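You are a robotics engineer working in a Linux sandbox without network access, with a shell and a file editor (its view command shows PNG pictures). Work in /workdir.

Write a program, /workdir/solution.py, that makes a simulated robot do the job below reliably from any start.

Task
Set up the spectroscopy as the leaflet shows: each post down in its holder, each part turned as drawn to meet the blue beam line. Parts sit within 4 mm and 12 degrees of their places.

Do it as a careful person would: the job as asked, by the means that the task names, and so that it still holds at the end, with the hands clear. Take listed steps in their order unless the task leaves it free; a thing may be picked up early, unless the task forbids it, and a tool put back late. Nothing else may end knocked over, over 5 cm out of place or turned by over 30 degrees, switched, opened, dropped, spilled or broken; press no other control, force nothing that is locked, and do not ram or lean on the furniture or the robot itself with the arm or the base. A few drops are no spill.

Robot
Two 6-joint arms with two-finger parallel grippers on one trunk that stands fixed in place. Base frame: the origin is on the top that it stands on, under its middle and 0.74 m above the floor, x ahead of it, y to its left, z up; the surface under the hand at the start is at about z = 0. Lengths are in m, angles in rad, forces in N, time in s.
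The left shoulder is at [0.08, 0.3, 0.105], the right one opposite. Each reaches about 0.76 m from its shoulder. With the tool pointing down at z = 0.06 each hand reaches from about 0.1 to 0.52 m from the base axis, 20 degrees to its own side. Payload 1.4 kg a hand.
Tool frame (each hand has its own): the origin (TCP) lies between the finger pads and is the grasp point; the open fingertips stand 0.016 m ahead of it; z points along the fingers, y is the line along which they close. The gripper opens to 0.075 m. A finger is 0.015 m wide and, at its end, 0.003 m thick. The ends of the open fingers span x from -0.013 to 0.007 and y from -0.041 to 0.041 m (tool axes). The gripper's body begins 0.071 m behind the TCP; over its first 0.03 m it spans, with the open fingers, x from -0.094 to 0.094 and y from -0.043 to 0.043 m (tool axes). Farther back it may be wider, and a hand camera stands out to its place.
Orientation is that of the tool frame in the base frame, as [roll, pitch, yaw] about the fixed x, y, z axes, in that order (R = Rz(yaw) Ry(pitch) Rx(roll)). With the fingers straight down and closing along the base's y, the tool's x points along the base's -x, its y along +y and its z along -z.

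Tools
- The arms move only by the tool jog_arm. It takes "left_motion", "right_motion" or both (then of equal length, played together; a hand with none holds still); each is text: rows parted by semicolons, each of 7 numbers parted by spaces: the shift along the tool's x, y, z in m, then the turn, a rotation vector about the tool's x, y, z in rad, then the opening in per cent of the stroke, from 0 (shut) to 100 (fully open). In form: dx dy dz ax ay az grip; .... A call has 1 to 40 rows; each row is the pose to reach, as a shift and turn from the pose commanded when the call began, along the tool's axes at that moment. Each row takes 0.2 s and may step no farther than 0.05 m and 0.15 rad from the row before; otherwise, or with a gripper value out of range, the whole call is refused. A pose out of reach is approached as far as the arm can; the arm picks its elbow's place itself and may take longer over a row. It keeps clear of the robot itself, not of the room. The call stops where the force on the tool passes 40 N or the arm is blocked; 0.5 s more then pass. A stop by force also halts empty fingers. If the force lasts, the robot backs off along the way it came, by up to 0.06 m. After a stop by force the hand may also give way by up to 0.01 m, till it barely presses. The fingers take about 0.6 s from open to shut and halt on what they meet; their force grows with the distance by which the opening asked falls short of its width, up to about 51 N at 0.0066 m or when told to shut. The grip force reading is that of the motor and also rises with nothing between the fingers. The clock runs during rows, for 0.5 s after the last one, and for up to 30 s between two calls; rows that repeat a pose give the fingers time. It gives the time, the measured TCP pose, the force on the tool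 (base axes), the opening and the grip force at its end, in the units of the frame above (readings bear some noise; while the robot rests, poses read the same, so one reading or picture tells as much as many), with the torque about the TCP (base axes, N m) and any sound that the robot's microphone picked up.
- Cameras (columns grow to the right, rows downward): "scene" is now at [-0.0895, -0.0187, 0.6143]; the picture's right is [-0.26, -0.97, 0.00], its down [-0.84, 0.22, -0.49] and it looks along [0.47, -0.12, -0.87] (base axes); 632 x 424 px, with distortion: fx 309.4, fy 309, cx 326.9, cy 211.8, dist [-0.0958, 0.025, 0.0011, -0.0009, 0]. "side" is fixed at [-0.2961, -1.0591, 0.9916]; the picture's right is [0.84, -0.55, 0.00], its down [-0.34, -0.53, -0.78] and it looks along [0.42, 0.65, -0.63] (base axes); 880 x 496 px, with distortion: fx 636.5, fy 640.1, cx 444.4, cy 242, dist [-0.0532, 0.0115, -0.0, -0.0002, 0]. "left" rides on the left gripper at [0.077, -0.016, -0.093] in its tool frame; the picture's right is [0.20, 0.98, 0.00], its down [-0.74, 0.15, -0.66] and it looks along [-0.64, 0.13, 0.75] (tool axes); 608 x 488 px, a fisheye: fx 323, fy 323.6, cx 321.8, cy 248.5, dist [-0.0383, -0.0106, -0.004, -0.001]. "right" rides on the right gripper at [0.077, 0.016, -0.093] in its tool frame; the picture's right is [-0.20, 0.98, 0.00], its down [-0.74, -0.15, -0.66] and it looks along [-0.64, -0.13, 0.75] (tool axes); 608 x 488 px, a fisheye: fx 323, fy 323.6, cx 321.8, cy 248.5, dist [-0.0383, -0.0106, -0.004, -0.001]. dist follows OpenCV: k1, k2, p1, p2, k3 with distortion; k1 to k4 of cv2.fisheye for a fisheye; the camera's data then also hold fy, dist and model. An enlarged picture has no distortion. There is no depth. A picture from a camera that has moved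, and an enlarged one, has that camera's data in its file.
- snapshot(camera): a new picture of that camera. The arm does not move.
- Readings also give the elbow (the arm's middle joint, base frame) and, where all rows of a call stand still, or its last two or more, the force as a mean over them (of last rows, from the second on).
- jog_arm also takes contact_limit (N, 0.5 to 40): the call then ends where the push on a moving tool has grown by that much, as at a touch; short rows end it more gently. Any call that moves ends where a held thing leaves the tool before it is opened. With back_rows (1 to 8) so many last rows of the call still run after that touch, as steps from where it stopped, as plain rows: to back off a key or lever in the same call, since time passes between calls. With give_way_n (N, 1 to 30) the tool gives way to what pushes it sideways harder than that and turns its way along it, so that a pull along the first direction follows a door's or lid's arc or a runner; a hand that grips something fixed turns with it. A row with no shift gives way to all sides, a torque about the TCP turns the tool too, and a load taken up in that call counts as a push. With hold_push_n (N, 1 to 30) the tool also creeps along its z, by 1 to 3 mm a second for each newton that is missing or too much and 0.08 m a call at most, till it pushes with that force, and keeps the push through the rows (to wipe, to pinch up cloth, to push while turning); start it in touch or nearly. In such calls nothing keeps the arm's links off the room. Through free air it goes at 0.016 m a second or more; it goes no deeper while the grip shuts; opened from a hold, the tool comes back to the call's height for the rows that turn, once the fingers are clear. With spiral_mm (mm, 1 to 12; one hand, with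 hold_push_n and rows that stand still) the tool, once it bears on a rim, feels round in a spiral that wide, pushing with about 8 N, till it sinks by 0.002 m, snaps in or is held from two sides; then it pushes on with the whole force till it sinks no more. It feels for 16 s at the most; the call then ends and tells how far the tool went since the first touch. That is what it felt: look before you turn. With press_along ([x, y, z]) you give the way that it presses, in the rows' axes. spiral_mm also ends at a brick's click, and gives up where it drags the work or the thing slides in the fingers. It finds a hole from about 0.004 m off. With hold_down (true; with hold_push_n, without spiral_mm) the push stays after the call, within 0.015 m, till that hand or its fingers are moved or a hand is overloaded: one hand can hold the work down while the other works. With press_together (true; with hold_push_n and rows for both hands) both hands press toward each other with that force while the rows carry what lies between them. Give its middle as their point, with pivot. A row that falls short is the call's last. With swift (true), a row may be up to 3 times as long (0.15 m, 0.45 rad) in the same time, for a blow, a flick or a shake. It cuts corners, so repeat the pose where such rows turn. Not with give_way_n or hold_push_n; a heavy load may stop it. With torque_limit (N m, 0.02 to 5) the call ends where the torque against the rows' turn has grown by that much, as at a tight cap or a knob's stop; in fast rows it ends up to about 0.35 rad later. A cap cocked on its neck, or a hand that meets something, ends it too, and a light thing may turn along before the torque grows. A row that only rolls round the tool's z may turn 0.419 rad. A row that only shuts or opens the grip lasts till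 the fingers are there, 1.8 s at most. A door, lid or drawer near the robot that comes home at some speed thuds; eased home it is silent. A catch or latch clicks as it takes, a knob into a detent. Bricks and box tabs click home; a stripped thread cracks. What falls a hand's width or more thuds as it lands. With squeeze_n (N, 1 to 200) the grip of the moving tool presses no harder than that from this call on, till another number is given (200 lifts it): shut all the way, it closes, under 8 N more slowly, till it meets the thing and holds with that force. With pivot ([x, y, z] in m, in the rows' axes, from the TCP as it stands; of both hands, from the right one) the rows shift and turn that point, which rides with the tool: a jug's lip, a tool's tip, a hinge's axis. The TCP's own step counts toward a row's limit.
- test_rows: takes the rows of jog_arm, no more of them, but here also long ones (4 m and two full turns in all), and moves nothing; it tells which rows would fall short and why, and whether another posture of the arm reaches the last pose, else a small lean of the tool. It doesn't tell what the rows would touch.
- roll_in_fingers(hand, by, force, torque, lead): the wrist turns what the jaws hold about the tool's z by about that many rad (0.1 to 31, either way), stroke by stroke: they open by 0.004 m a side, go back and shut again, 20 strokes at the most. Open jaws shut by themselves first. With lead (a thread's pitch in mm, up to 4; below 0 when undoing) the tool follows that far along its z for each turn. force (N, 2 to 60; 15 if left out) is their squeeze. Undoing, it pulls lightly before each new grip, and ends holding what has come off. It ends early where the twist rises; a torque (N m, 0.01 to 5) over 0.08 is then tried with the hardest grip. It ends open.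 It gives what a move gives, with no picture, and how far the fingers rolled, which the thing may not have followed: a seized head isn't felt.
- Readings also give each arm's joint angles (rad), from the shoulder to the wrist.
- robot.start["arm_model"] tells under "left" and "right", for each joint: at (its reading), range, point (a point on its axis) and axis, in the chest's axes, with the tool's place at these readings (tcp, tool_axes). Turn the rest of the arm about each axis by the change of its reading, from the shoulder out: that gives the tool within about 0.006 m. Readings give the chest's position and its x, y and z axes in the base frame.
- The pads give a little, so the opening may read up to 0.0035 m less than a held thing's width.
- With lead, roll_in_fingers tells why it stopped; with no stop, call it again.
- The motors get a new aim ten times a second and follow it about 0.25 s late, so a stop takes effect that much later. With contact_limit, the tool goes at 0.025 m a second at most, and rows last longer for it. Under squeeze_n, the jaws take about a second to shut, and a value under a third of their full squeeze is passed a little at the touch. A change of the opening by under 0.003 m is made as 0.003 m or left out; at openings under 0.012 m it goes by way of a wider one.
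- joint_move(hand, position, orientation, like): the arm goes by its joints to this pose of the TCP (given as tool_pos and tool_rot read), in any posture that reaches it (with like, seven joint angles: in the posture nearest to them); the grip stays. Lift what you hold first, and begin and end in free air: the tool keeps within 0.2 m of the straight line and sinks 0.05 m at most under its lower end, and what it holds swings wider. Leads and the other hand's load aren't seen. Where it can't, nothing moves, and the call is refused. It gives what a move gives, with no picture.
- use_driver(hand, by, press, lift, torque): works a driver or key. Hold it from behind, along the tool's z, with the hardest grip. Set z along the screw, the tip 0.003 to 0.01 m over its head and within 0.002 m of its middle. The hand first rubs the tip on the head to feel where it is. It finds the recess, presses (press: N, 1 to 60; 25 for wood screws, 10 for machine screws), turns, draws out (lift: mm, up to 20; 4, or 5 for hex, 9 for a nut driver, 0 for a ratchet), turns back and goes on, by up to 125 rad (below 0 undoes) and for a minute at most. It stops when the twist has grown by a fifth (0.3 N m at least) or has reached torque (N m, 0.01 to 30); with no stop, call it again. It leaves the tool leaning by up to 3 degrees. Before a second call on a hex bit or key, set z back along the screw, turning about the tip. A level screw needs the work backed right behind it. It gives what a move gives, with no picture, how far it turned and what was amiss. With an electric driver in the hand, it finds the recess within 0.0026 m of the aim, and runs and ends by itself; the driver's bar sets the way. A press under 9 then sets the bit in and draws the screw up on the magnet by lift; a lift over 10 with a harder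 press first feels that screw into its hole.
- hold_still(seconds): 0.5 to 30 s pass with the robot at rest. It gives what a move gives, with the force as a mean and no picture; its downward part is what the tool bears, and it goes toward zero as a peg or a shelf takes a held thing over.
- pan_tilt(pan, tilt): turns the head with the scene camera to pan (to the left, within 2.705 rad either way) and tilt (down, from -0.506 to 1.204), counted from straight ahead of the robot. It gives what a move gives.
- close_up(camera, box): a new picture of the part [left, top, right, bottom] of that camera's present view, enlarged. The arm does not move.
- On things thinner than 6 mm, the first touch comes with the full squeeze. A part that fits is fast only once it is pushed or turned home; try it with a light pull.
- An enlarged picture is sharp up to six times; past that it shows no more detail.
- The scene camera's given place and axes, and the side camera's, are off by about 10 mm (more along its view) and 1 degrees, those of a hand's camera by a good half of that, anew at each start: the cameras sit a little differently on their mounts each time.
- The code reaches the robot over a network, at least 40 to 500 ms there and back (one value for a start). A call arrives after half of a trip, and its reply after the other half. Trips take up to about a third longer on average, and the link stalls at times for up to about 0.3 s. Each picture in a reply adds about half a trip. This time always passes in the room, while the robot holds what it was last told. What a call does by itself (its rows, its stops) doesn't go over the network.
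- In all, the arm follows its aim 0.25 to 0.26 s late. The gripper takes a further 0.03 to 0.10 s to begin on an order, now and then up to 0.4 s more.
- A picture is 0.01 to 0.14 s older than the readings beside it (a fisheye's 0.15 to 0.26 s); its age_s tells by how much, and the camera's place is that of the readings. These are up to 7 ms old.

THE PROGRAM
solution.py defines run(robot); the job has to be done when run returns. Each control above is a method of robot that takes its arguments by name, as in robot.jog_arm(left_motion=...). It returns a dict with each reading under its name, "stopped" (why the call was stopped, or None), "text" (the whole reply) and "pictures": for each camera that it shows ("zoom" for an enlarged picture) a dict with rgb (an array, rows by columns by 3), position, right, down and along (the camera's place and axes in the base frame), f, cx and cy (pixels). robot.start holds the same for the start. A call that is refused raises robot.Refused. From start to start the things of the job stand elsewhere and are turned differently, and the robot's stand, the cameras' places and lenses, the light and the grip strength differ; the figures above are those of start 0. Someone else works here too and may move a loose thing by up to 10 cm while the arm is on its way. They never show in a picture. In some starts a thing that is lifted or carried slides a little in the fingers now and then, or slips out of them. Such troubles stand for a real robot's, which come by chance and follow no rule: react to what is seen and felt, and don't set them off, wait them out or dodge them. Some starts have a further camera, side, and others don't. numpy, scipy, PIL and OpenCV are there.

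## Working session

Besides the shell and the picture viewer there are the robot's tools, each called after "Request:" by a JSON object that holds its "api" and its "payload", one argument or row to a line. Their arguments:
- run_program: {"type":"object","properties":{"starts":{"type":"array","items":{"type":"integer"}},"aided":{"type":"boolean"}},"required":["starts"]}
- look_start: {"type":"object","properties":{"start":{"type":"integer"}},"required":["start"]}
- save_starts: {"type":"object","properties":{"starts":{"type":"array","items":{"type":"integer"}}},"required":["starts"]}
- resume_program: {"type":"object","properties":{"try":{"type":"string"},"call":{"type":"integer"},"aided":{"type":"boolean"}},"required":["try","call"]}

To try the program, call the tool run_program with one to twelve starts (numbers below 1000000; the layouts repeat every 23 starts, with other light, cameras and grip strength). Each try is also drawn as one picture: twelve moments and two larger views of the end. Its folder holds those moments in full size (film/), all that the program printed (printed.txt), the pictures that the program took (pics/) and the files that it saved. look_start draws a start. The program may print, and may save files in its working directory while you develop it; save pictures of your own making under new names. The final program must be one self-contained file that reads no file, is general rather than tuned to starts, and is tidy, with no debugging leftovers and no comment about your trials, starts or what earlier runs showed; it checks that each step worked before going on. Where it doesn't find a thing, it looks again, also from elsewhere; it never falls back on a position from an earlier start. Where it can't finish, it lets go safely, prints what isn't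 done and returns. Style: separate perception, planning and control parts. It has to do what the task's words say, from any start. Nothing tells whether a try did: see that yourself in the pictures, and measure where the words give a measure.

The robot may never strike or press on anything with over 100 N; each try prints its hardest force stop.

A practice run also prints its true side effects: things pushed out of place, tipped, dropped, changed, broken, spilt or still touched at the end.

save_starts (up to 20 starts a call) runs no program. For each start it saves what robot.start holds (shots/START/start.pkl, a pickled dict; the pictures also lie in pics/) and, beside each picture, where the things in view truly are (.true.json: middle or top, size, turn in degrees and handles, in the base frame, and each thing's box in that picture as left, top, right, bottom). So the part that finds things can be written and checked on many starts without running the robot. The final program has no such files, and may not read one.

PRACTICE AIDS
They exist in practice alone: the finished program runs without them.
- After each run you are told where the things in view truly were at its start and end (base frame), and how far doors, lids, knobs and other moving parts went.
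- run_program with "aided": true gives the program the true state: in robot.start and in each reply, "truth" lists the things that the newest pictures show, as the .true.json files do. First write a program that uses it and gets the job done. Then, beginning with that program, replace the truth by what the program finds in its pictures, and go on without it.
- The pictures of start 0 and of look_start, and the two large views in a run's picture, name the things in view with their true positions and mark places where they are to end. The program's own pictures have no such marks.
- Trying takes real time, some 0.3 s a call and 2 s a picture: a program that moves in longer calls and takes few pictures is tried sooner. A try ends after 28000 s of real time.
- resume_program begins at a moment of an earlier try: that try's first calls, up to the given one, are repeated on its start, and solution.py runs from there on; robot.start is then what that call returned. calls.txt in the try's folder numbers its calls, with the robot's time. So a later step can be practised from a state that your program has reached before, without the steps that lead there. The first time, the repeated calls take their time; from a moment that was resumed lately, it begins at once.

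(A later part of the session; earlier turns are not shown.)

```bash
cd /workdir; cat src/world.py
```

```text
from search import *
#--
# ======================================================================
# Perception, part 4: what stands on the table, and where
# ======================================================================

LEVELS = (0.0, IN_STAND, ON_CELL_REST, 12 * MM, BOARD_TOP, 26 * MM, HOLDER_FLOOR)
SURE, BORNE_OUT = 0.48, 0.29


class World:
    def __init__(self, feet):
        self.feet = [Thing(ARM_FOOT, pose(foot), halo=5 * MM) for foot in feet]
        self.plate, self.holders, self.stands, self.leaflet, self.parts = None, [], [], [], []
        self.area, self.ends = ((-0.1, 0.72), (-0.8, 0.8)), (-0.8, 0.8)
        self.trodden, self.foreseen, self.doubted = [], [], []

    @property
    def board(self):
        return self.plate.pose

    def put_board(self, where):
        self.plate = Thing(PLATE, where)
        self.holders = [Thing(HOLDER, where @ pose((*seat, 0))) for seat in HOLDERS]

    def things(self, but=()):
        fixtures = ([self.plate] if self.plate else []) + self.holders + self.stands + self.leaflet + self.feet
        return [thing for thing in fixtures + self.parts + self.foreseen if thing not in but]

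    def under(self, part):
        """The things that a part lies on or in."""
        foot = part.centre * (1, 1, 0) + Z * lowest(part.shape, part.pose)
        return [thing for thing in self.things(but=[part]) if thing.centre[2] < part.centre[2]
                and thing.shape.distances(apply(inverse(thing.pose), foot[None]))[0] < 4 * MM]

    def riders(self, part):
        """The parts that lie on a part."""
        return [other for other in self.parts if not (part.held or other.held or other.kind.has_post)
                and part in self.under(other)]

    def levels(self, kind, where):
        """Heights on which a part in about this pose could rest."""
        centre, on_post = apply(where, kind.shape.centre_of_mass), kind.has_post and where[2, 2] > 0.95
        for support in [self.plate] + self.stands:
            if np.all(np.abs(apply(inverse(support.pose), centre)[:2]) < support.shape.high[:2]):
                levels = [support.shape.high[2]]
                if support is self.plate:
                    near = min(np.linalg.norm((holder.pose - where)[:2, 3]) for holder in self.holders) < 12 * MM
                    return [HOLDER_FLOOR] if near and on_post else levels
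                if support.shape is CELL_REST:
                    return [ON_CELL_REST] if kind.name == "cell" else levels
                return levels + [IN_STAND] * bool(on_post)
        return [0.0]


def lowest(shape, where):
    return apply(where, shape.corners)[:, 2].min()


def grid_over(area, step):
    (x0, x1), (y0, y1) = area
    return np.reshape([(x, y, 0) for x in np.arange(x0 + step / 2, x1 + step / 2, step)
                       for y in np.arange(y0 + step / 2, y1 + step / 2, step)], (-1, 3))


def area_round(point, reach, within=((-1, 1), (-1, 1))):
    return [(max(value - reach, low), min(value + reach, high)) for value, (low, high) in zip(point, within)]


def best_views(views, points, radius):
    """For each point the number of the view that shows its surroundings best, or -1."""
    rooms = []
    for view in views:
        pixels, scale = view.project(points), view.scale(points)
        room = np.minimum(pixels, view.size - pixels).min(1) / scale
        rooms.append(np.where(room > 0, np.minimum(room / radius, 1) ** 2 * scale + room, 0))
    return np.where(np.max(rooms, axis=0) > 0, np.argmax(rooms, axis=0), -1)


def guesses_in(views, shape, paint, turns, area, grain, blockers, twins, count):
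    """The likeliest poses of a shape in an area of the table, each with the view that shows it best."""
    spots = grid_over(area, 14 * grain)
    height = np.mean([(rotation @ shape.middle)[2] - lowest(shape, pose(rotation=rotation)) for rotation in turns])
    numbers, guesses = best_views(views, spots + height * Z, shape.radius + 7 * grain), []
    for number, view in enumerate(views):
        own = spots[numbers == number]
        if len(own):
            own = own[shows_paint(view, paint, own + height * Z, 7 * grain + 0.5 * shape.radius)]
            for spot in own[~hidden(view, own + (height + 0.04) * Z, blockers)]:
                for first in range(0, len(turns), 100):
                    guesses += scan(view, shape, turns[first:first + 100], spot, grain)
    guesses = [where for _, where in best_guesses(guesses, shape, twins, count)]
    middles = np.reshape([apply(where, shape.middle) for where in guesses], (-1, 3))
    return [(views[n], where) for n, where in zip(best_views(views, middles, shape.radius), guesses) if n >= 0]


def find_fixture(views, shape, paint, turns, area, grain, blockers, slack):
    """Score and pose of something that stands flat on the table."""
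    found = [(0.0, None)]
    for view, where in guesses_in(views, shape, paint, turns, area, grain, [], [np.eye(4)], 5):
        flat = belief(where, (0.03, 0.03, slack), (slack, slack, 0.5))
        where = fit_pose(view, shape, where, [flat], blockers, 1.4 * grain)[0]
        found.append((likeness(view, shape, where, blockers)[0], where))
    return max(found, key=lambda pair: pair[0])


def flattened(where):
    return pose(where[:3, 3] * (1, 1, 0), turn(Z * heading(where)))


def ball_clouds(balls):
    return [ball[:3] + ball[3] * np.r_[SLAB_NORMALS, -SLAB_NORMALS] for ball in balls]


def find_table_end(views, middle, sign):
    """The y of the table's left (1) or right (-1) end: the first line across it at which it gets darker."""
    ys = middle + sign * np.arange(0.45, 0.7, 0.005)
    points = np.array([[(x, y, 0) for x in np.arange(0.25, 0.66, 0.02)] for y in ys])
    view = min((view for view in views if view.lens),
               key=lambda view: np.linalg.norm(view.project(points.mean((0, 1))) - view.centre))
    light = sample(view.rgb, view.project(points.reshape(-1, 3))).sum(1).reshape(len(ys), -1) + 1.0
    return next(iter(ys[2:-2][(light[4:] < 0.88 * light[:-4]).mean(1) > 0.55]), ys[-1])


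def find_fixtures(world, views, robot_balls):
    """Finds the leaflet, the table's ends and the stands, which the hands have to keep clear of."""
    turns = [turn(Z * angle) for angle in np.arange(-0.3, 0.31, 0.05)]
    back_of_table = (0.47, 0.7), (-0.55, 0.55)
    score, where = find_fixture(views, LEAFLET, None, turns, back_of_table, 9 * MM, [robot_balls], 2 * MM)
    world.leaflet = [Thing(LEAFLET, flattened(where))] if score > 0.1 else []
    world.area = area_round(where[:3, 3], 0.62, world.area) if world.leaflet else world.area
    world.ends = [find_table_end(views, np.mean(world.area[1]), sign) for sign in SIGNS]
    world.stands = []
    for shape in STANDS:
        things, grain = world.things(), max(3 * MM, shape.radius / 18)
        for view in views:
            view.leave_out(ball_clouds(robot_balls) + [cloud for thing in things for cloud in thing.clouds()])
        looks = [(shape, "black")] + [(LOADED_CELL_REST, "gold")] * (shape is CELL_REST)
        score, where = max((find_fixture(views, *look, spins(30, np.pi), ((0.05, 0.68), world.area[1]), grain,
                                         things + [robot_balls], 2 * MM) for look in looks), key=lambda find: find[0])
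        trace('fixture', score, where)
        if score > 0.1:
            world.stands.append(Thing(shape, flattened(where)))


def settle_guess(world, view, kind, where, blockers):
    """Fits a guessed pose on each level that could bear it. Gives the best score and the part."""
    shape, eye, fits = kind.shape, view.pose[:3, 3], []
    ray = eye - apply(where, shape.middle)

    def rated(fitted):
        score, in_sight = likeness(view, shape, fitted, blockers)
        return score * ramp(in_sight, 0.1, 0.45)

    starts = [(level, shifted(where, ray * (level - lowest(shape, where)) / ray[2])) for level in LEVELS]
    starts = [start for level, start in starts if np.abs(np.subtract(world.levels(kind, start), level)).min() < 1e-4]
    for start in starts or [where]:
        fit = fit_pose(view, shape, start, [belief(start, (0.01, 0.01, 1.5 * MM), (0.02, 0.02, 0.3))], blockers)
        fits.append((rated(fit[0]), *fit))
    best = max(fits, key=lambda fit: fit[0])
    if best[0] > 0.08:
        fit = fit_pose(view, shape, best[1], [belief(best[1], (0.01, 0.01, 5 * MM), 0.25)], blockers, 6 * MM)
        best = max(best, (0.88 * rated(fit[0]), *fit), key=lambda fit: fit[0])
    part = Thing(shape, best[1], kind)
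    part.information, part.seen_in = best[2], view
    return best[0], part


def rolled(world, view, score, part, blockers):
    """A score and its part; or better ones, if it is the jacket, which looks much alike on each long side."""
    if part.kind.name != "jacket" or not 0.12 < score < 0.6:
        return score, part
    starts = [pose(part.centre, turn(Z * heading(part.pose)) @ turn(Y * pitch) @ turn(X * k * np.pi / 2))
              @ pose(-part.shape.middle) for pitch in (0, -0.4, 0.4) for k in range(4)]
    best = max((settle_guess(world, view, part.kind, start, blockers) for start in starts), key=lambda find: find[0])
    return best if best[0] > score + 0.05 else (score, part)


def overlaps(world, part, parts):
    """Whether a part would stand where one of the parts or something else is."""
    points, upright = apply(part.pose, part.shape.skin[::5]), part.kind.has_post and part.pose[2, 2] > 0.95
    solids = [(other, -MM) for other in parts + world.feet + ([] if upright else world.stands + world.holders)]
    return (any(np.linalg.norm(part.centre - other.centre) < 0.4 * min(part.shape.radius, other.shape.radius)
                for other in parts)
            or any((other.shape.distances(apply(inverse(other.pose), points)) < least).mean() > 0.1
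                   for other, least in solids + [(leaflet, 2 * MM) for leaflet in world.leaflet]))


def turns_of(kind, thoroughness):
    """Orientations to try: the usual ways to stand, then the other ways, then any."""
    if thoroughness < 2:
        rests = kind.other_rests if thoroughness else kind.usual_rests
    else:
        heights = 1 - (2 * np.arange(40) + 1) / 40
        rests = [turn_between(np.r_[np.sqrt(1 - h * h) * np.array([np.cos(2.4 * k), np.sin(2.4 * k)]), h], Z)
                 for k, h in enumerate(heights)]
    count = 16 if thoroughness == 2 else 28
    return [spin @ rest for rest in rests
            for spin in (spins(count // kind.fold, 2 * np.pi / kind.fold) if abs(rest[2, 2]) > 0.99 else spins(count))]


def search_parts(world, views, kind, wanted, blockers, area, thoroughness):
    """Scored finds of a kind of part that are not among the world's parts yet, the best first."""
    turns, things = turns_of(kind, thoroughness), world.things()
    if not turns:
        return []
    lookalikes = world.parts + (world.holders + world.feet if kind.paint in (None, "black") else [])
    clouds = [cloud for thing in lookalikes for cloud in thing.clouds()]
    for blocker in blockers:
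        clouds += blocker.clouds() if isinstance(blocker, Thing) else ball_clouds(blocker)
    for view in views:
        view.leave_out(clouds)
    guesses = guesses_in(views, kind.shape, kind.paint, turns, area, 3 * MM, world.leaflet, kind.symmetries,
                         3 + 3 * wanted + 4 * thoroughness)
    blockers, finds = things + blockers, []
    fits = [rolled(world, view, *settle_guess(world, view, kind, where, blockers), blockers) for view, where in guesses]
    for score, part in sorted(fits, key=lambda find: -find[0]):
        if not overlaps(world, part, world.parts + [other for _, other in finds]):
            finds.append((score, part))
    return finds


def grounded(world, part):
    """The part, set on the level that it nearly rests on. Its height is then well known."""
    drops = lowest(part.shape, part.pose) - np.array(world.levels(part.kind, part.pose))
    drop = min(drops, key=abs)
    if abs(drop) < 4 * MM and (part.kind.has_post or part.centre[2] < 0.07):
        part.pose = shifted(part.pose, -Z * drop)
        part.information = part.information + np.diag([0, 0, (0.4 * MM) ** -2, 0, 0, 0])
    return part


def loosened(information, shift):
    """What is known of a pose, for a camera that may be off by shift. Its height is better known than that."""
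    spreads = np.array([shift, shift, 0.3 * MM + 0.3 * shift, 0.006, 0.006, 0.006])
    return np.linalg.inv(np.linalg.inv(information + np.eye(6)) + np.diag(spreads ** 2))


def seated_information(part):
    """What is known of a part's pose from its being in its seat: little of its height and its turn."""
    play = (0.5 * MM, 0.012) if part.kind.has_post else (2 * MM, 0.08)
    return belief(part.pose, (play[0], play[0], 4 * MM), (play[1], play[1], 0.15))[1]


def refit(view, part, blockers, shift):
    """Fits a part anew in another picture, whose camera may be off by shift.

    Gives the score, the share in sight and the part as it is seen now."""
    expected = (part.pose, loosened(part.information, shift))
    again, reach = Thing(part.shape, part.pose, part.kind), max(2 * shift + MM, 4 * MM)
    again.pose, again.information = fit_pose(view, part.shape, part.pose, [expected], blockers, reach)
    return *likeness(view, part.shape, again.pose, blockers), again


def poses_round(where, shape):
    """A pose shifted along, and turned about, each of a shape's axes, both ways."""
    nudges, middle = np.r_[np.eye(6), -np.eye(6)] * np.repeat([6 * MM, 0.2], 3), pose(shape.middle)
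    return [where @ middle @ nudge(vector) @ inverse(middle) for vector in nudges]


def shaken(view, part, blockers):
    """A part fitted anew that may lie shifted or tilted: its score, and the part as it is seen now."""
    again, starts = Thing(part.shape, part.pose, part.kind), poses_round(part.pose, part.shape)
    rival = rival_fit(view, part.shape, part.pose, starts, belief(part.pose, 7 * MM, 0.2), blockers)
    again.pose, again.information = rival or (part.pose, part.information)
    return likeness(view, part.shape, again.pose, blockers)[0], again


def fit_slid(view, shape, before, tool, fingers):
    """Score and pose of a part that has slid down till the fingers caught it again. Unseen, it counts as hanging low."""
    closing, starts, best = tool[:3, 1], [], (0.15, shifted(before, -25 * MM * Z))
    for angle, drop in np.mgrid[-0.75:0.8:0.25, 0:0.043:0.007].reshape(2, -1).T:
        start = turned_about(before, apply(tool, PAD), turn(closing * angle))
        start = shifted(start, drop * unit(closing * closing[2] - Z))
        points = apply(inverse(tool) @ start, shape.skin)
        caught = points[FINGERS[1].distances(points * (1, 0, 1) + 2 * MM * Y) < MM, 1]
        starts += [shifted(start, -closing * (caught.min() + caught.max()) / 2)] if len(caught) else []
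    for _ in range(4):
        for start in starts:
            where = fit_pose(view, shape, start, [belief(start, 6 * MM, 0.25)], fingers, 5 * MM)[0]
            best = max(best, (likeness(view, shape, where, fingers)[0], where), key=lambda fit: fit[0])
        starts = poses_round(best[1], shape)
    return best


def line_evidence(view, where, blockers):
    """Above 0 if a picture shows the black line on the cube's top, below 0 if it shows none; 0 if it can't tell."""
    points = apply(where, np.array([[(along + aside, aside - along, 20) for along in np.linspace(-6, 6, 13)]
                                    for aside in (-2.8, 2.8, -1, -0.5, 0, 0.5, 1)]) * MM)
    seen = ~hidden(view, points.reshape(-1, 3), blockers).reshape(7, -1).any(0)
    slant = unit(view.pose[:3, 3] - points[4, 6]) @ where[:3, 2]
    if seen.sum() < 6 or slant < 0.3 or slant * view.scale(points[4, 6]) < 600:
        return 0.0
    light = sample(view.rgb, view.project(points[:, seen])).sum(-1) + 1.0
    return np.median(1 - light[2:].min(0) / light[:2].min(0)) - 0.25


def set_line_right(world, part, standpoints, shift):
    """If the part is the cube, which may have tumbled, finds the face and the diagonal that its line is on."""
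    if part.kind.name != "cube":
        return
    merits = 0.12 * np.eye(len(CUBE_TURNS))[0]
    for (view,), blockers in standpoints:
        blockers = world.things(but=[part]) + blockers
        score, _, again = refit(view, part, blockers, shift)
        merits += [line_evidence(view, again.pose @ other, blockers) * (score > 0.15) for other in CUBE_TURNS]
    trace('line', merits)
    part.pose = part.pose @ CUBE_TURNS[np.argmax(merits)]


def missing_kinds(world):
    """How many of each kind of part are not known, coloured kinds first, as they are easiest to tell."""
    kinds = sorted(KINDS.values(), key=lambda kind: kind.paint in (None, "black"))
    known = [part.kind for part in world.parts if part not in world.doubted]
    counts = [sum(step[0] is kind for step in STEPS.values()) - known.count(kind) for kind in kinds]
    return [(kind, count) for kind, count in zip(kinds, counts) if count > 0]


def credit(world, part, standpoints, shift=3 * MM):
    """How well the standpoints with the best sight of a part bear it out, how many they count for, and the
    part as they show it together.

    A standpoint is a list of views from one place, with what blocks their sight."""
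    sights = []
    for views, blockers in standpoints:
        number = best_views(views, part.centre[None], part.shape.radius)[0]
        if number >= 0 and views[number].scale(part.centre) > 550:
            view, blockers = views[number], world.things(but=[part]) + blockers
            open_share = 1 - hidden(view, apply(part.pose, part.shape.hull_points[::4]), blockers).mean()
            sights.append((open_share * view.scale(part.centre), view, blockers))
    total, weights, telling = 0.0, 0.0, []
    for _, view, blockers in sorted(sights, key=lambda sight: -sight[0])[:5]:
        score, in_sight, _ = refit(view, part, blockers, shift)
        weight = ramp(in_sight, 0.25, 0.8) * ramp(view.scale(part.centre), 400, 1200)
        total, weights = total + weight * score, weights + weight
        telling += [(weight * score, view, blockers)] * bool(view is not part.seen_in and weight * score > 0.2)
    for _, view, blockers in sorted(telling, key=lambda sight: sight[0]):
        part = refit(view, part, blockers, shift)[2]
    return total / (weights + 0.25), weights, part


def find_missing(world, searched, standpoints, thoroughness, area):
    """Adds the missing parts that one view shows beyond doubt, or that several agree on.

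    Gives the scored finds that remain in doubt."""
    doubtful = []
    for views, blockers in searched:
        for kind, count in missing_kinds(world):
            finds = search_parts(world, views, kind, count, blockers, area, thoroughness)[:count + 2]
            for score, part in (find for find in finds if count and find[0] > 0.13):
                share, weight, again = credit(world, part, standpoints)
                trace('cand', kind.name, thoroughness, score, share, weight, part)
                if (share > BORNE_OUT and weight > 1.5) or (score > SURE and not thoroughness and share > 0.2):
                    world.parts.append(grounded(world, again))
                    count -= 1
                else:
                    doubtful.append((max(share, 0.6 * score) / (1 + thoroughness), part))
    return doubtful
```

```bash
cd /workdir; cat src/scout.py
```

```text
from goals import *
#--
# ======================================================================
# Control: moving about, and looking
# ======================================================================

HEAD_SWEEP = ((0.0, 0.0), (0.5, 0.32), (0.9, 0.64), (-0.5, -0.32), (-0.9, -0.64))
SEEN = 0.22


class Scout:
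    """Takes the arms and the head round to build up and correct the picture of the table."""

    def __init__(self, robot):
        self.robot, self.head_error = robot, np.eye(4)
        self.arms = [Arm(robot, side) for side in ("left", "right")]
        self.world = World([arm.chain.base for arm in self.arms])
        self.random, self.missed, self.board_confirmed = np.random.default_rng(1), set(), False

    def other(self, arm):
        return self.arms[self.arms[0] is arm]

    def space(self, arm, ignored=(), carriers=()):
        return Space(self.world, arm, self.other(arm), ignored, carriers)

    def go(self, arm, q, carriers=()):
        """Takes an arm to the joint angles by a free path, with the other arm out of the way."""
        if q is not PARK:
            self.park(self.other(arm))
        for _ in range(3):
            if arm.travel(self.space(arm, carriers=carriers).route(q, self.random), calm=q is not PARK):
                arm.correction = np.eye(4)
                return
            arm.check_hold()
        raise Trouble("the arm was stopped on its way")

    def tour(self, arm, target, distances, count):
        """Takes the hand's camera to viewpoints round a target; yields at each one that it gets to."""
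        postures = self.space(arm).viewpoints(target, distances, count, self.random)
        while postures:
            try:
                self.go(arm, postures.pop(np.argmin(np.abs(np.array(postures) - arm.q).max(1))))
            except Trouble as trouble:
                if isinstance(trouble, Lost):
                    raise
                continue
            yield self.look(arm, target) if arm.model.calibrated else arm.look()

    def park(self, arm):
        if np.abs(arm.q - PARK).max() > 0.15:
            self.go(arm, PARK)

    def head_picture(self, points=None):
        """The scene camera's whole view, or the part of it that shows the points, enlarged."""
        if points is None:
            view = self.head_view = View(self.robot.snapshot(camera="scene")["pictures"]["scene"])
        else:
            pixels, size = self.head_view.project(points), np.array(self.head_view.size)
            half = size * np.clip((np.ptp(pixels, axis=0) / size).max(), 1 / 6, 0.99) / 2
            middle = np.clip((pixels.min(0) + pixels.max(0)) / 2, half, size - half)
            box = [int(value) for value in np.r_[middle - half, middle + half]]
            view = View(self.robot.close_up(camera="scene", box=box)["pictures"]["zoom"])
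        view.pose = view.stated @ self.head_error
        return view

    def head_standpoint(self, area):
        """Whole and enlarged views of an area from the head, with the robot's own parts that block them."""
        for arm in self.arms:
            self.park(arm)
        views, corners = [], np.array([(a * 0.13, b * 0.19, z) for a in SIGNS for b in SIGNS for z in (0, 0.1)])
        for pan, y in HEAD_SWEEP:
            if area[1][0] - 0.16 < y < area[1][1] + 0.16:
                self.robot.pan_tilt(pan=pan, tilt=1.0)
                views.append(self.head_picture())
                views += [self.head_picture(corners + (x, y, 0)) for x in (0.12, 0.34, 0.56)
                          if area[0][0] - 0.12 < x < area[0][1] + 0.12]
        return views, [np.concatenate([POLE_BALLS[:8]] + [arm.balls() for arm in self.arms])]

    def hand_standpoint(self, arm, view):
        return [view], arm.fingers() + [np.r_[POLE_BALLS, self.other(arm).balls(), arm_balls(arm.chain, arm.q)[:13]]]

    def find_board(self, views, blockers, turns, area):
        score, board = find_fixture(views, BOARD, "black", turns, area, 9 * MM, blockers, 0.02)
        if score < 0.25:
            raise Trouble("the breadboard was not found")
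        return board

    def survey(self):
        """Finds the board, calibrates the cameras and the arms on it, and finds everything else."""
        for arm in self.arms:
            for corners in ([arm.q - np.eye(6)[1] * 0.5, PARK], [PARK], [PARK]):
                if arm.travel(corners, calm=False):
                    break
        head = views, blockers = self.head_standpoint(self.world.area)
        board = self.find_board(views[::4], blockers, spins(60), ((0.1, 0.52), (-0.48, 0.48)))
        self.head_error, board = calibrate_head(views, board, blockers)
        self.world.put_board(board)
        find_fixtures(self.world, views, blockers[0])
        find_missing(self.world, [head], [head], 0, self.world.area)
        standpoints = [head]
        for arm in sorted(self.arms, key=lambda arm: -np.linalg.norm(arm.chain.base - board[:3, 3])):
            standpoints += self.calibrate(arm)
        self.search(standpoints)
        self.world.trodden = [part.centre[:2] for part in self.world.parts]

    def calibrate(self, arm):
        """Looks at the board from several postures to learn the errors of an arm and its camera."""
        world, shots = self.world, []
        for _ in range(3):
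            shots += [(view, arm.q) for view in self.tour(arm, world.board[:3, 3], (0.22, 0.32), 6)]
            if not shots:
                continue
            arm.model.camera = camera_from_fingers([shot[0] for shot in shots], arm.width, arm.model.stated_camera)
            arm.model.sightings = []
            for view, q in shots:
                view.pose = arm.model.tool(q) @ arm.model.camera
                if fit := sight_board(view, world.board, arm.fingers(arm.model.tool(q))):
                    arm.model.learn(q, world.board @ inverse(fit[0]), apply(world.board, fit[1]))
            if len(arm.model.sightings) >= 4:
                break
        else:
            raise Trouble(f"the {arm.side} arm could not be calibrated")
        trace('calibrated', arm)
        arm.model.calibrated = True
        for view, q in shots:
            view.pose = arm.model.tool(q) @ arm.model.camera
        parked = np.r_[POLE_BALLS, self.other(arm).balls(PARK)]
        return [([view], arm.fingers(arm.model.tool(q)) + [parked]) for view, q in shots]

    def search(self, standpoints, near=()):
        """Looks for the missing parts: where they may be, then all over, and in more and more ways."""
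        world, hints, visited = self.world, [], []
        for thoroughness in (0, 1):
            hints += find_missing(world, standpoints[:1], standpoints, thoroughness, world.area)
        sweep = [(arm.chain.base + (x, out * np.sign(arm.chain.base[1]), 0.03), 0.2)
                 for arm in sorted(self.arms, key=lambda arm: -np.abs(arm.q - PARK).max())
                 for x, out in ((0.12, 0.0), (0.1, 0.2), (0.45, 0.15), (0.48, -0.15))]
        spots = [(point, 0.13) for point in near]
        while missing_kinds(world) and len(visited) < 20:
            hints = [(score, part) for score, part in hints if part.kind in dict(missing_kinds(world))
                     and all(np.linalg.norm(part.centre - spot) > 0.03 for spot in visited)]
            score, part = max(hints, key=lambda hint: hint[0], default=(0, None))
            if not spots and not sweep and score < 0.08:
                break
            spot, reach = (spots.pop() if spots else (part.centre, 0.04) if score > 0.08 + 0.02 * len(visited)
                           or not sweep else sweep.pop(0))
            visited.append(spot)
            arm = min(self.arms, key=lambda arm: np.linalg.norm(arm.chain.base - spot))
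            fresh = [self.hand_standpoint(arm, view) for view in self.tour(arm, spot, (0.17, 0.28), 2)]
            standpoints += fresh
            for thoroughness in range(2 + (reach < 0.15)):
                hints += find_missing(world, fresh, standpoints, thoroughness, area_round(spot, reach, world.area))
        find_missing(world, standpoints[:1] + standpoints[:0:-2], standpoints, 2, world.area)
        trace('world', self, standpoints)

    def nearest_arm(self, point):
        """The arm to look at a point with: the nearer one, or the one that is out already."""
        return max(self.arms, key=lambda arm: min(np.abs(arm.q - PARK).max(), 0.2) - (arm.held is not None)
                   - np.linalg.norm(arm.chain.base - point))

    def find_near(self, part):
        """Looks from several sides at where a part was, and at its seat. Tells whether it is there."""
        world, arm = self.world, self.nearest_arm(part.centre)
        views = [self.hand_standpoint(arm, view) for view in self.tour(arm, part.centre, (0.14, 0.2), 3)]
        starts = [part.pose] + [goal.pose for name in STEPS if name == part.kind.name and not part.kind.has_post
                                for goal in goals_of(world, name)[:1]]
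        shift = 0.7 * MM if all(view.on_dots for (view,), _ in views) else 3 * MM
        world.parts.remove(part)
        finds = []
        for (view,), blockers in views:
            for start in starts:
                guess = Thing(part.shape, start, part.kind)
                guess.information = belief(start, 4 * MM, 0.1)[1]
                guess = refit(view, guess, world.things() + blockers, shift)[2]
                finds.append(credit(world, shaken(view, guess, world.things() + blockers)[1], views, shift))
        world.parts.append(part)
        share, weight, again = max(finds, key=lambda find: find[0], default=(0, 0, part))
        trace('review', part, again, share, weight)
        if share < SEEN + 0.03 or weight < 0.9:
            return False
        part.pose, part.information = again.pose, again.information
        set_line_right(world, part, views, shift)
        return True

    def find_again(self, gone):
        """Looks for a part that is not where it was, and for any other that has left its place with it."""
        world = self.world
        if gone in self.on_board() and self.find_near(gone):
            return
        world.parts.remove(gone)
        head, doubted = self.head_standpoint(world.area), [gone]
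        for part in [part for part in world.parts if not part.held]:
            share, weight, _ = credit(world, part, [head])
            if weight > 0.5 and share < 0.12:
                world.parts.remove(part)
                doubted.append(part)
        self.search([head], [part.centre * (1, 1, 0) + 0.03 * Z for part in doubted])
        for part in doubted[1:]:
            if part.kind in dict(missing_kinds(world)) and not overlaps(world, part, world.parts):
                world.parts.append(part)

    def look_again(self, parts, mistrusting):
        """Checks parts from near by, and searches for what is missing; if mistrusting, also for more of their kind."""
        world, gone = self.world, [part for part in parts if not self.find_near(part)]
        world.parts, world.doubted = [part for part in world.parts if part not in gone], parts * mistrusting
        try:
            if missing_kinds(world):
                self.search([self.head_standpoint(world.area)], [part.centre for part in gone])
        finally:
            world.doubted = []

    def find_board_again(self):
        """Finds the board anew from the head. If it has moved, the parts on it have gone along."""
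        world, before, self.board_confirmed = self.world, self.world.board, True
        views, blockers = self.head_standpoint(area_round(before[:3, 3], 0.15))
        turns = [before[:3, :3] @ turn(Z * angle) for angle in np.arange(-0.8, 0.81, 0.1)]
        seen = self.find_board(views, blockers, turns, area_round(before[:3, 3], 0.13))
        fits = [(view, sight_board(view, seen, blockers)) for view in views if view.lens]
        boards = [flattened(view.pose @ fit[0]) for view, fit in fits if fit]
        trace('boards', [gap(board, before) for board in boards])
        if boards and all(np.any(np.array(gap(board, before)) > (4 * MM, 0.02)) for board in boards):
            for part in self.on_board():
                part.pose = boards[0] @ inverse(before) @ part.pose
            world.put_board(boards[0])

    def on_board(self):
        back = inverse(self.world.board)
        return [part for part in self.world.parts
                if not part.held and np.all(np.abs(apply(back, part.centre)[:2]) < PLATE.high[:2])]

    def look(self, arm, point, learning=False):
        """A picture from the hand. Dots of the board near the point correct the hand's pose."""
        view, board = arm.look(), self.world.board
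        near = np.linalg.norm((point - board[:3, 3])[:2]) < 0.2
        fit = fit_dots(view, board, 6 * MM, 5, (3 * MM, 0.004)) if near else None
        if fit:
            camera = board @ inverse(fit[0])
            if learning:
                arm.model.learn(arm.q, camera, apply(board, fit[1]))
            trace('dots', arm, camera, point)
            arm.correction = camera @ inverse(arm.model.tool(arm.q) @ arm.model.camera)
            view.pose = camera
        view.on_dots = bool(fit)
        return view

    def check_board(self, arm, view):
        """Raises BoardInDoubt if a picture from the hand shows neither dots nor holders where they should be."""
        if view.on_dots or self.board_confirmed:
            return
        things = self.world.things() + arm.fingers()
        sights = np.array([likeness(view, HOLDER, holder.pose, [thing for thing in things if thing is not holder])
                           for holder in self.world.holders])
        scores = sights[sights[:, 1] > 0.4, 0]
        trace('holders', view.on_dots, scores)
        if len(scores) > 1 and scores.max() < 0.25:
            raise BoardInDoubt("the breadboard is not seen where it was")

    def inspect(self, arm, part, shift):
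        """Fits a part and its neighbours anew from the hand. Where no dots tell the hand's pose, they do."""
        world, view = self.world, self.look(arm, part.centre)
        blockers, settled = self.hand_standpoint(arm, view)[1], self.on_board()
        if part in settled:
            self.check_board(arm, view)
        set_line_right(world, part, [([view], blockers)], shift)
        near = [thing for thing in world.parts + world.stands if thing is part or thing not in settled
                and np.linalg.norm(thing.centre - part.centre) < 0.07 + thing.shape.radius + part.shape.radius]
        fits = {thing: refit(view, thing, world.things(but=[thing]) + blockers,
                             0.7 * MM if view.on_dots and thing in settled else shift) for thing in near}
        moves = [again.centre - thing.centre for thing, (score, in_sight, again) in fits.items()
                 if score > 0.3 and in_sight > 0.4]
        back = pose(-np.median(moves, axis=0) if moves and not view.on_dots else 0)
        trace('registered', back, len(moves))
        arm.correction, view.pose = back @ arm.correction, back @ view.pose
        for thing in sorted(set(near) - set(world.stands), key=lambda thing: thing is not part):
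            score, in_sight, again = fits[thing]
            again.pose = back @ again.pose
            if thing is part:
                others = world.things(but=[part]) + blockers
                score, again = shaken(view, again, others) if score < 0.35 else (score, again)
                score, again = rolled(world, view, score, again, others)
            if thing not in settled and (score < 0.33 if thing is part else score < 0.1 and in_sight > 0.7):
                elsewhere = self.seek_nearby(view, thing, blockers)
                near_by = gap(elsewhere[1].pose, again.pose)[0] < thing.shape.radius
                score, again = elsewhere if elsewhere[0] > score + (0.05 if near_by else 0.2) else (score, again)
            trace('update' if thing is part or gap(again.pose, thing.pose)[0] > 0.01 else 'skip', view, thing, again, score, in_sight)
            if score > (SEEN if thing is part else 0.3) and (thing is part or in_sight > 0.4):
                thing.pose, thing.information = again.pose, again.information
            elif thing is part or (score < 0.1 and in_sight > 0.7 and thing.kind not in self.missed):
                self.missed.add(thing.kind)
                raise Lost(thing, "is not where it was")

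    def seek_nearby(self, view, part, blockers):
        """The best score of a part round where it was, lessened for being only one view's, and the part there."""
        world, finds = self.world, [(0.0, part)]
        world.parts.remove(part)
        for thoroughness in (0, 1):
            found = search_parts(world, [view], part.kind, 1, blockers, area_round(part.centre, 0.12), thoroughness)
            finds += [(0.85 * score, grounded(world, again)) for score, again in found[:1]
                      if score > 0.35 + 0.12 * thoroughness]
            if finds[-1][0] > 0.42:
                break
        world.parts.append(part)
        return max(finds, key=lambda find: find[0])

    def review(self):
        """Looks at the parts on the board from several sides, and notes how each one stands."""
        world, arm, standpoints = self.world, self.nearest_arm(self.world.board[:3, 3]), []
        for view in self.tour(arm, world.board[:3, 3] + 0.07 * Z, (0.19, 0.26), 4):
            self.check_board(arm, view)
            standpoints.append(self.hand_standpoint(arm, view))
        for part in self.on_board():
            part.information, part.seen_in = seated_information(part), None
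            set_line_right(world, part, standpoints, 0.7 * MM)
            share, weight, again = credit(world, part, standpoints, 0.7 * MM)
            trace('review', part, again, share, weight)
            if weight > 1.5 and share < 0.12:
                return self.find_again(part)
            part.pose = again.pose
            if weight < 1.2 and not world.riders(part):
                self.find_near(part)
```

```bash
cd /workdir; cat dev/t20.py; cat dev/wrapper_inject.py; sed -n 1,60p dev/wrapper.py; ls runs | tail -20; ls runs/038_start185 | head -20
```

```text
from vw import *
import json,time
from PIL import Image
def pic(run,n,cam='right'):
    b=f'/workdir/runs/{run}/pics/{n:03d}_{cam}'; d=json.load(open(b+'.json')); d['rgb']=np.array(Image.open(b+'.png').convert('RGB')); return View(d)
sh=KINDS['mirror'].shape; ims=[]
def fingers(tool,w): return [Thing(FINGERS[s],tool@pose(Y*s*w/2),halo=1.2*MM) for s in SIGNS]
# 83
W=loadw('024_start83'); cam=W.models[1][1]; v,t,_=loadv('024_start83',33); tool=v.pose@inverse(cam)@pose(Z*BACK); hold=inverse(tool)@t[0][1]
for n in (339,343,347,351):
    v=pic('024_start83',n); v.pose=tool@cam; t0=time.time(); s,w=fit_slid(v,sh,tool@hold,tool,fingers(tool,.014))
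    print(83,n,'%.2f'%s,pose_error(inverse(tool)@w,hold,sh.middle)*np.repeat([1e3,57.3],3),'%.1fs'%(time.time()-t0)); ims.append(crop(v,[(sh,w)],text='83 %d'%n))
# 180
run='037_start180'; m=ArmModel(None,-1); ns=[int(f[-13:-10]) for f in sorted(glob.glob(f'/workdir/runs/{run}/pics/0[3-8]?_right.png'))][:6]; print(ns)
cam=camera_from_fingers([pic(run,n) for n in ns],0.075,m.stated_camera); print((cam-m.stated_camera)[:3,3]*1e3)
v=pic(run,92); W=World([]); W.put_board(pose((.265,-.086,0),turn(Z*np.radians(-89)))); W.stands=[Thing(STANDS[1],pose((.358,-.368,0),turn(-Z*np.pi/2)))]
best=(0,None)
for dx in (-.015,0,.015):
  for dy in (-.015,0,.015):
   for dz in (-.01,0,.01):
    for a in (-90,90):
        R=turn(Z*np.radians(a)); st=pose(np.array([.4+dx,-.409+dy,.053+dz])-R@sh.middle,R); w=fit_pose(v,sh,st,[belief(st,.02,.15)],[],10*MM)[0]; s=likeness(v,sh,w,[])[0]
        if s>best[0]: best=(s,w)
print(best[0]); ims.append(crop(v,[(sh,best[1])],text='92'))
tool=v.pose@inverse(cam)@pose(Z*BACK); hold=inverse(tool)@best[1]
for n in (100,134,143,167):
    v=pic(run,n); v.pose=tool@cam; s,w=fit_slid(v,sh,tool@hold,tool,fingers(tool,.013))
    print(180,n,'%.2f'%s,pose_error(inverse(tool)@w,hold,sh.middle)*np.repeat([1e3,57.3],3)); ims.append(crop(v,[(sh,w)],text='180 %d'%n))
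pickle.dump((cam,inverse(tool)@w),open('/tmp/h180.pkl','wb'))
mont(ims,'/workdir/pics/a.png',3)
import os; os.environ['OMP_NUM_THREADS']=os.environ['OPENBLAS_NUM_THREADS']='1'
import sys; sys.path[:0]=['/workdir/dev','/workdir/src']
import tracer, job, builtins, arm as A
def inject():
    st=dict(part=None,picks=0,checks=0,blind=False); check,fit,pick=A.Arm.check_hold,A.fit_slid,job.Hands.pick
    def picking(self,*a): pick(self,*a); st['picks']+=1; st['checks']=0
    def checking(self):
        if self.held:
            st['checks']+=1; n=st['picks']
            if n%2 and st['checks']==(1 if n%6==5 else 2):
                st['blind']=n%8==3; self.stopped='the held thing left the tool'; tracer.log('INJECT',n,st['blind'])
        check(self)
    def fitting(*a):
        s,w=fit(*a); blind,st['blind']=st['blind'],False
        return (0.15,A.shifted(a[2],-A.Z*0.012)) if blind else (s,w)
    A.Arm.check_hold,A.fit_slid,job.Hands.pick=checking,fitting,picking
def run(robot):
    if os.getcwd()[-3:] in ('184','185'): inject()
    job.print=lambda *a:(builtins.print(*a),tracer.log('PRINT',*a))
    tracer.pickle.dump({k:v for k,v in robot.start.items() if k!='pictures'},open('start.pkl','wb'))
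    try: job.run(robot)
    finally: tracer.finish()
import os; os.environ['OMP_NUM_THREADS']=os.environ['OPENBLAS_NUM_THREADS']='1'
import sys; sys.path[:0]=['/workdir/dev','/workdir/src']
import tracer, job, builtins
def run(robot):
    job.print=lambda *a:(builtins.print(*a),tracer.log('PRINT',*a))
    tracer.pickle.dump({k:v for k,v in robot.start.items() if k!='pictures'},open('start.pkl','wb'))
    try: job.run(robot)
    finally: tracer.finish()
035_start170
035_start171
035_start172
035_start176
035_start177
036_start161
037_start173
037_start174
037_start175
037_start178
037_start179
037_start180
037_start181
037_start182
038_start173
038_start175
038_start180
038_start184
038_start185
038_start83
calls.txt
film
film.png
log.txt
moves.pkl
pics
printed.txt
solution.py
standpoints.pkl
start.pkl
v001_mirror.pkl
v002_mirror.pkl
v003_held.pkl
v004_held.pkl
v005_held.pkl
v006_mirror.pkl
v007_mirror.pkl
v008_mirror.pkl
v009_mirror.pkl
v010_cradle.pkl
```

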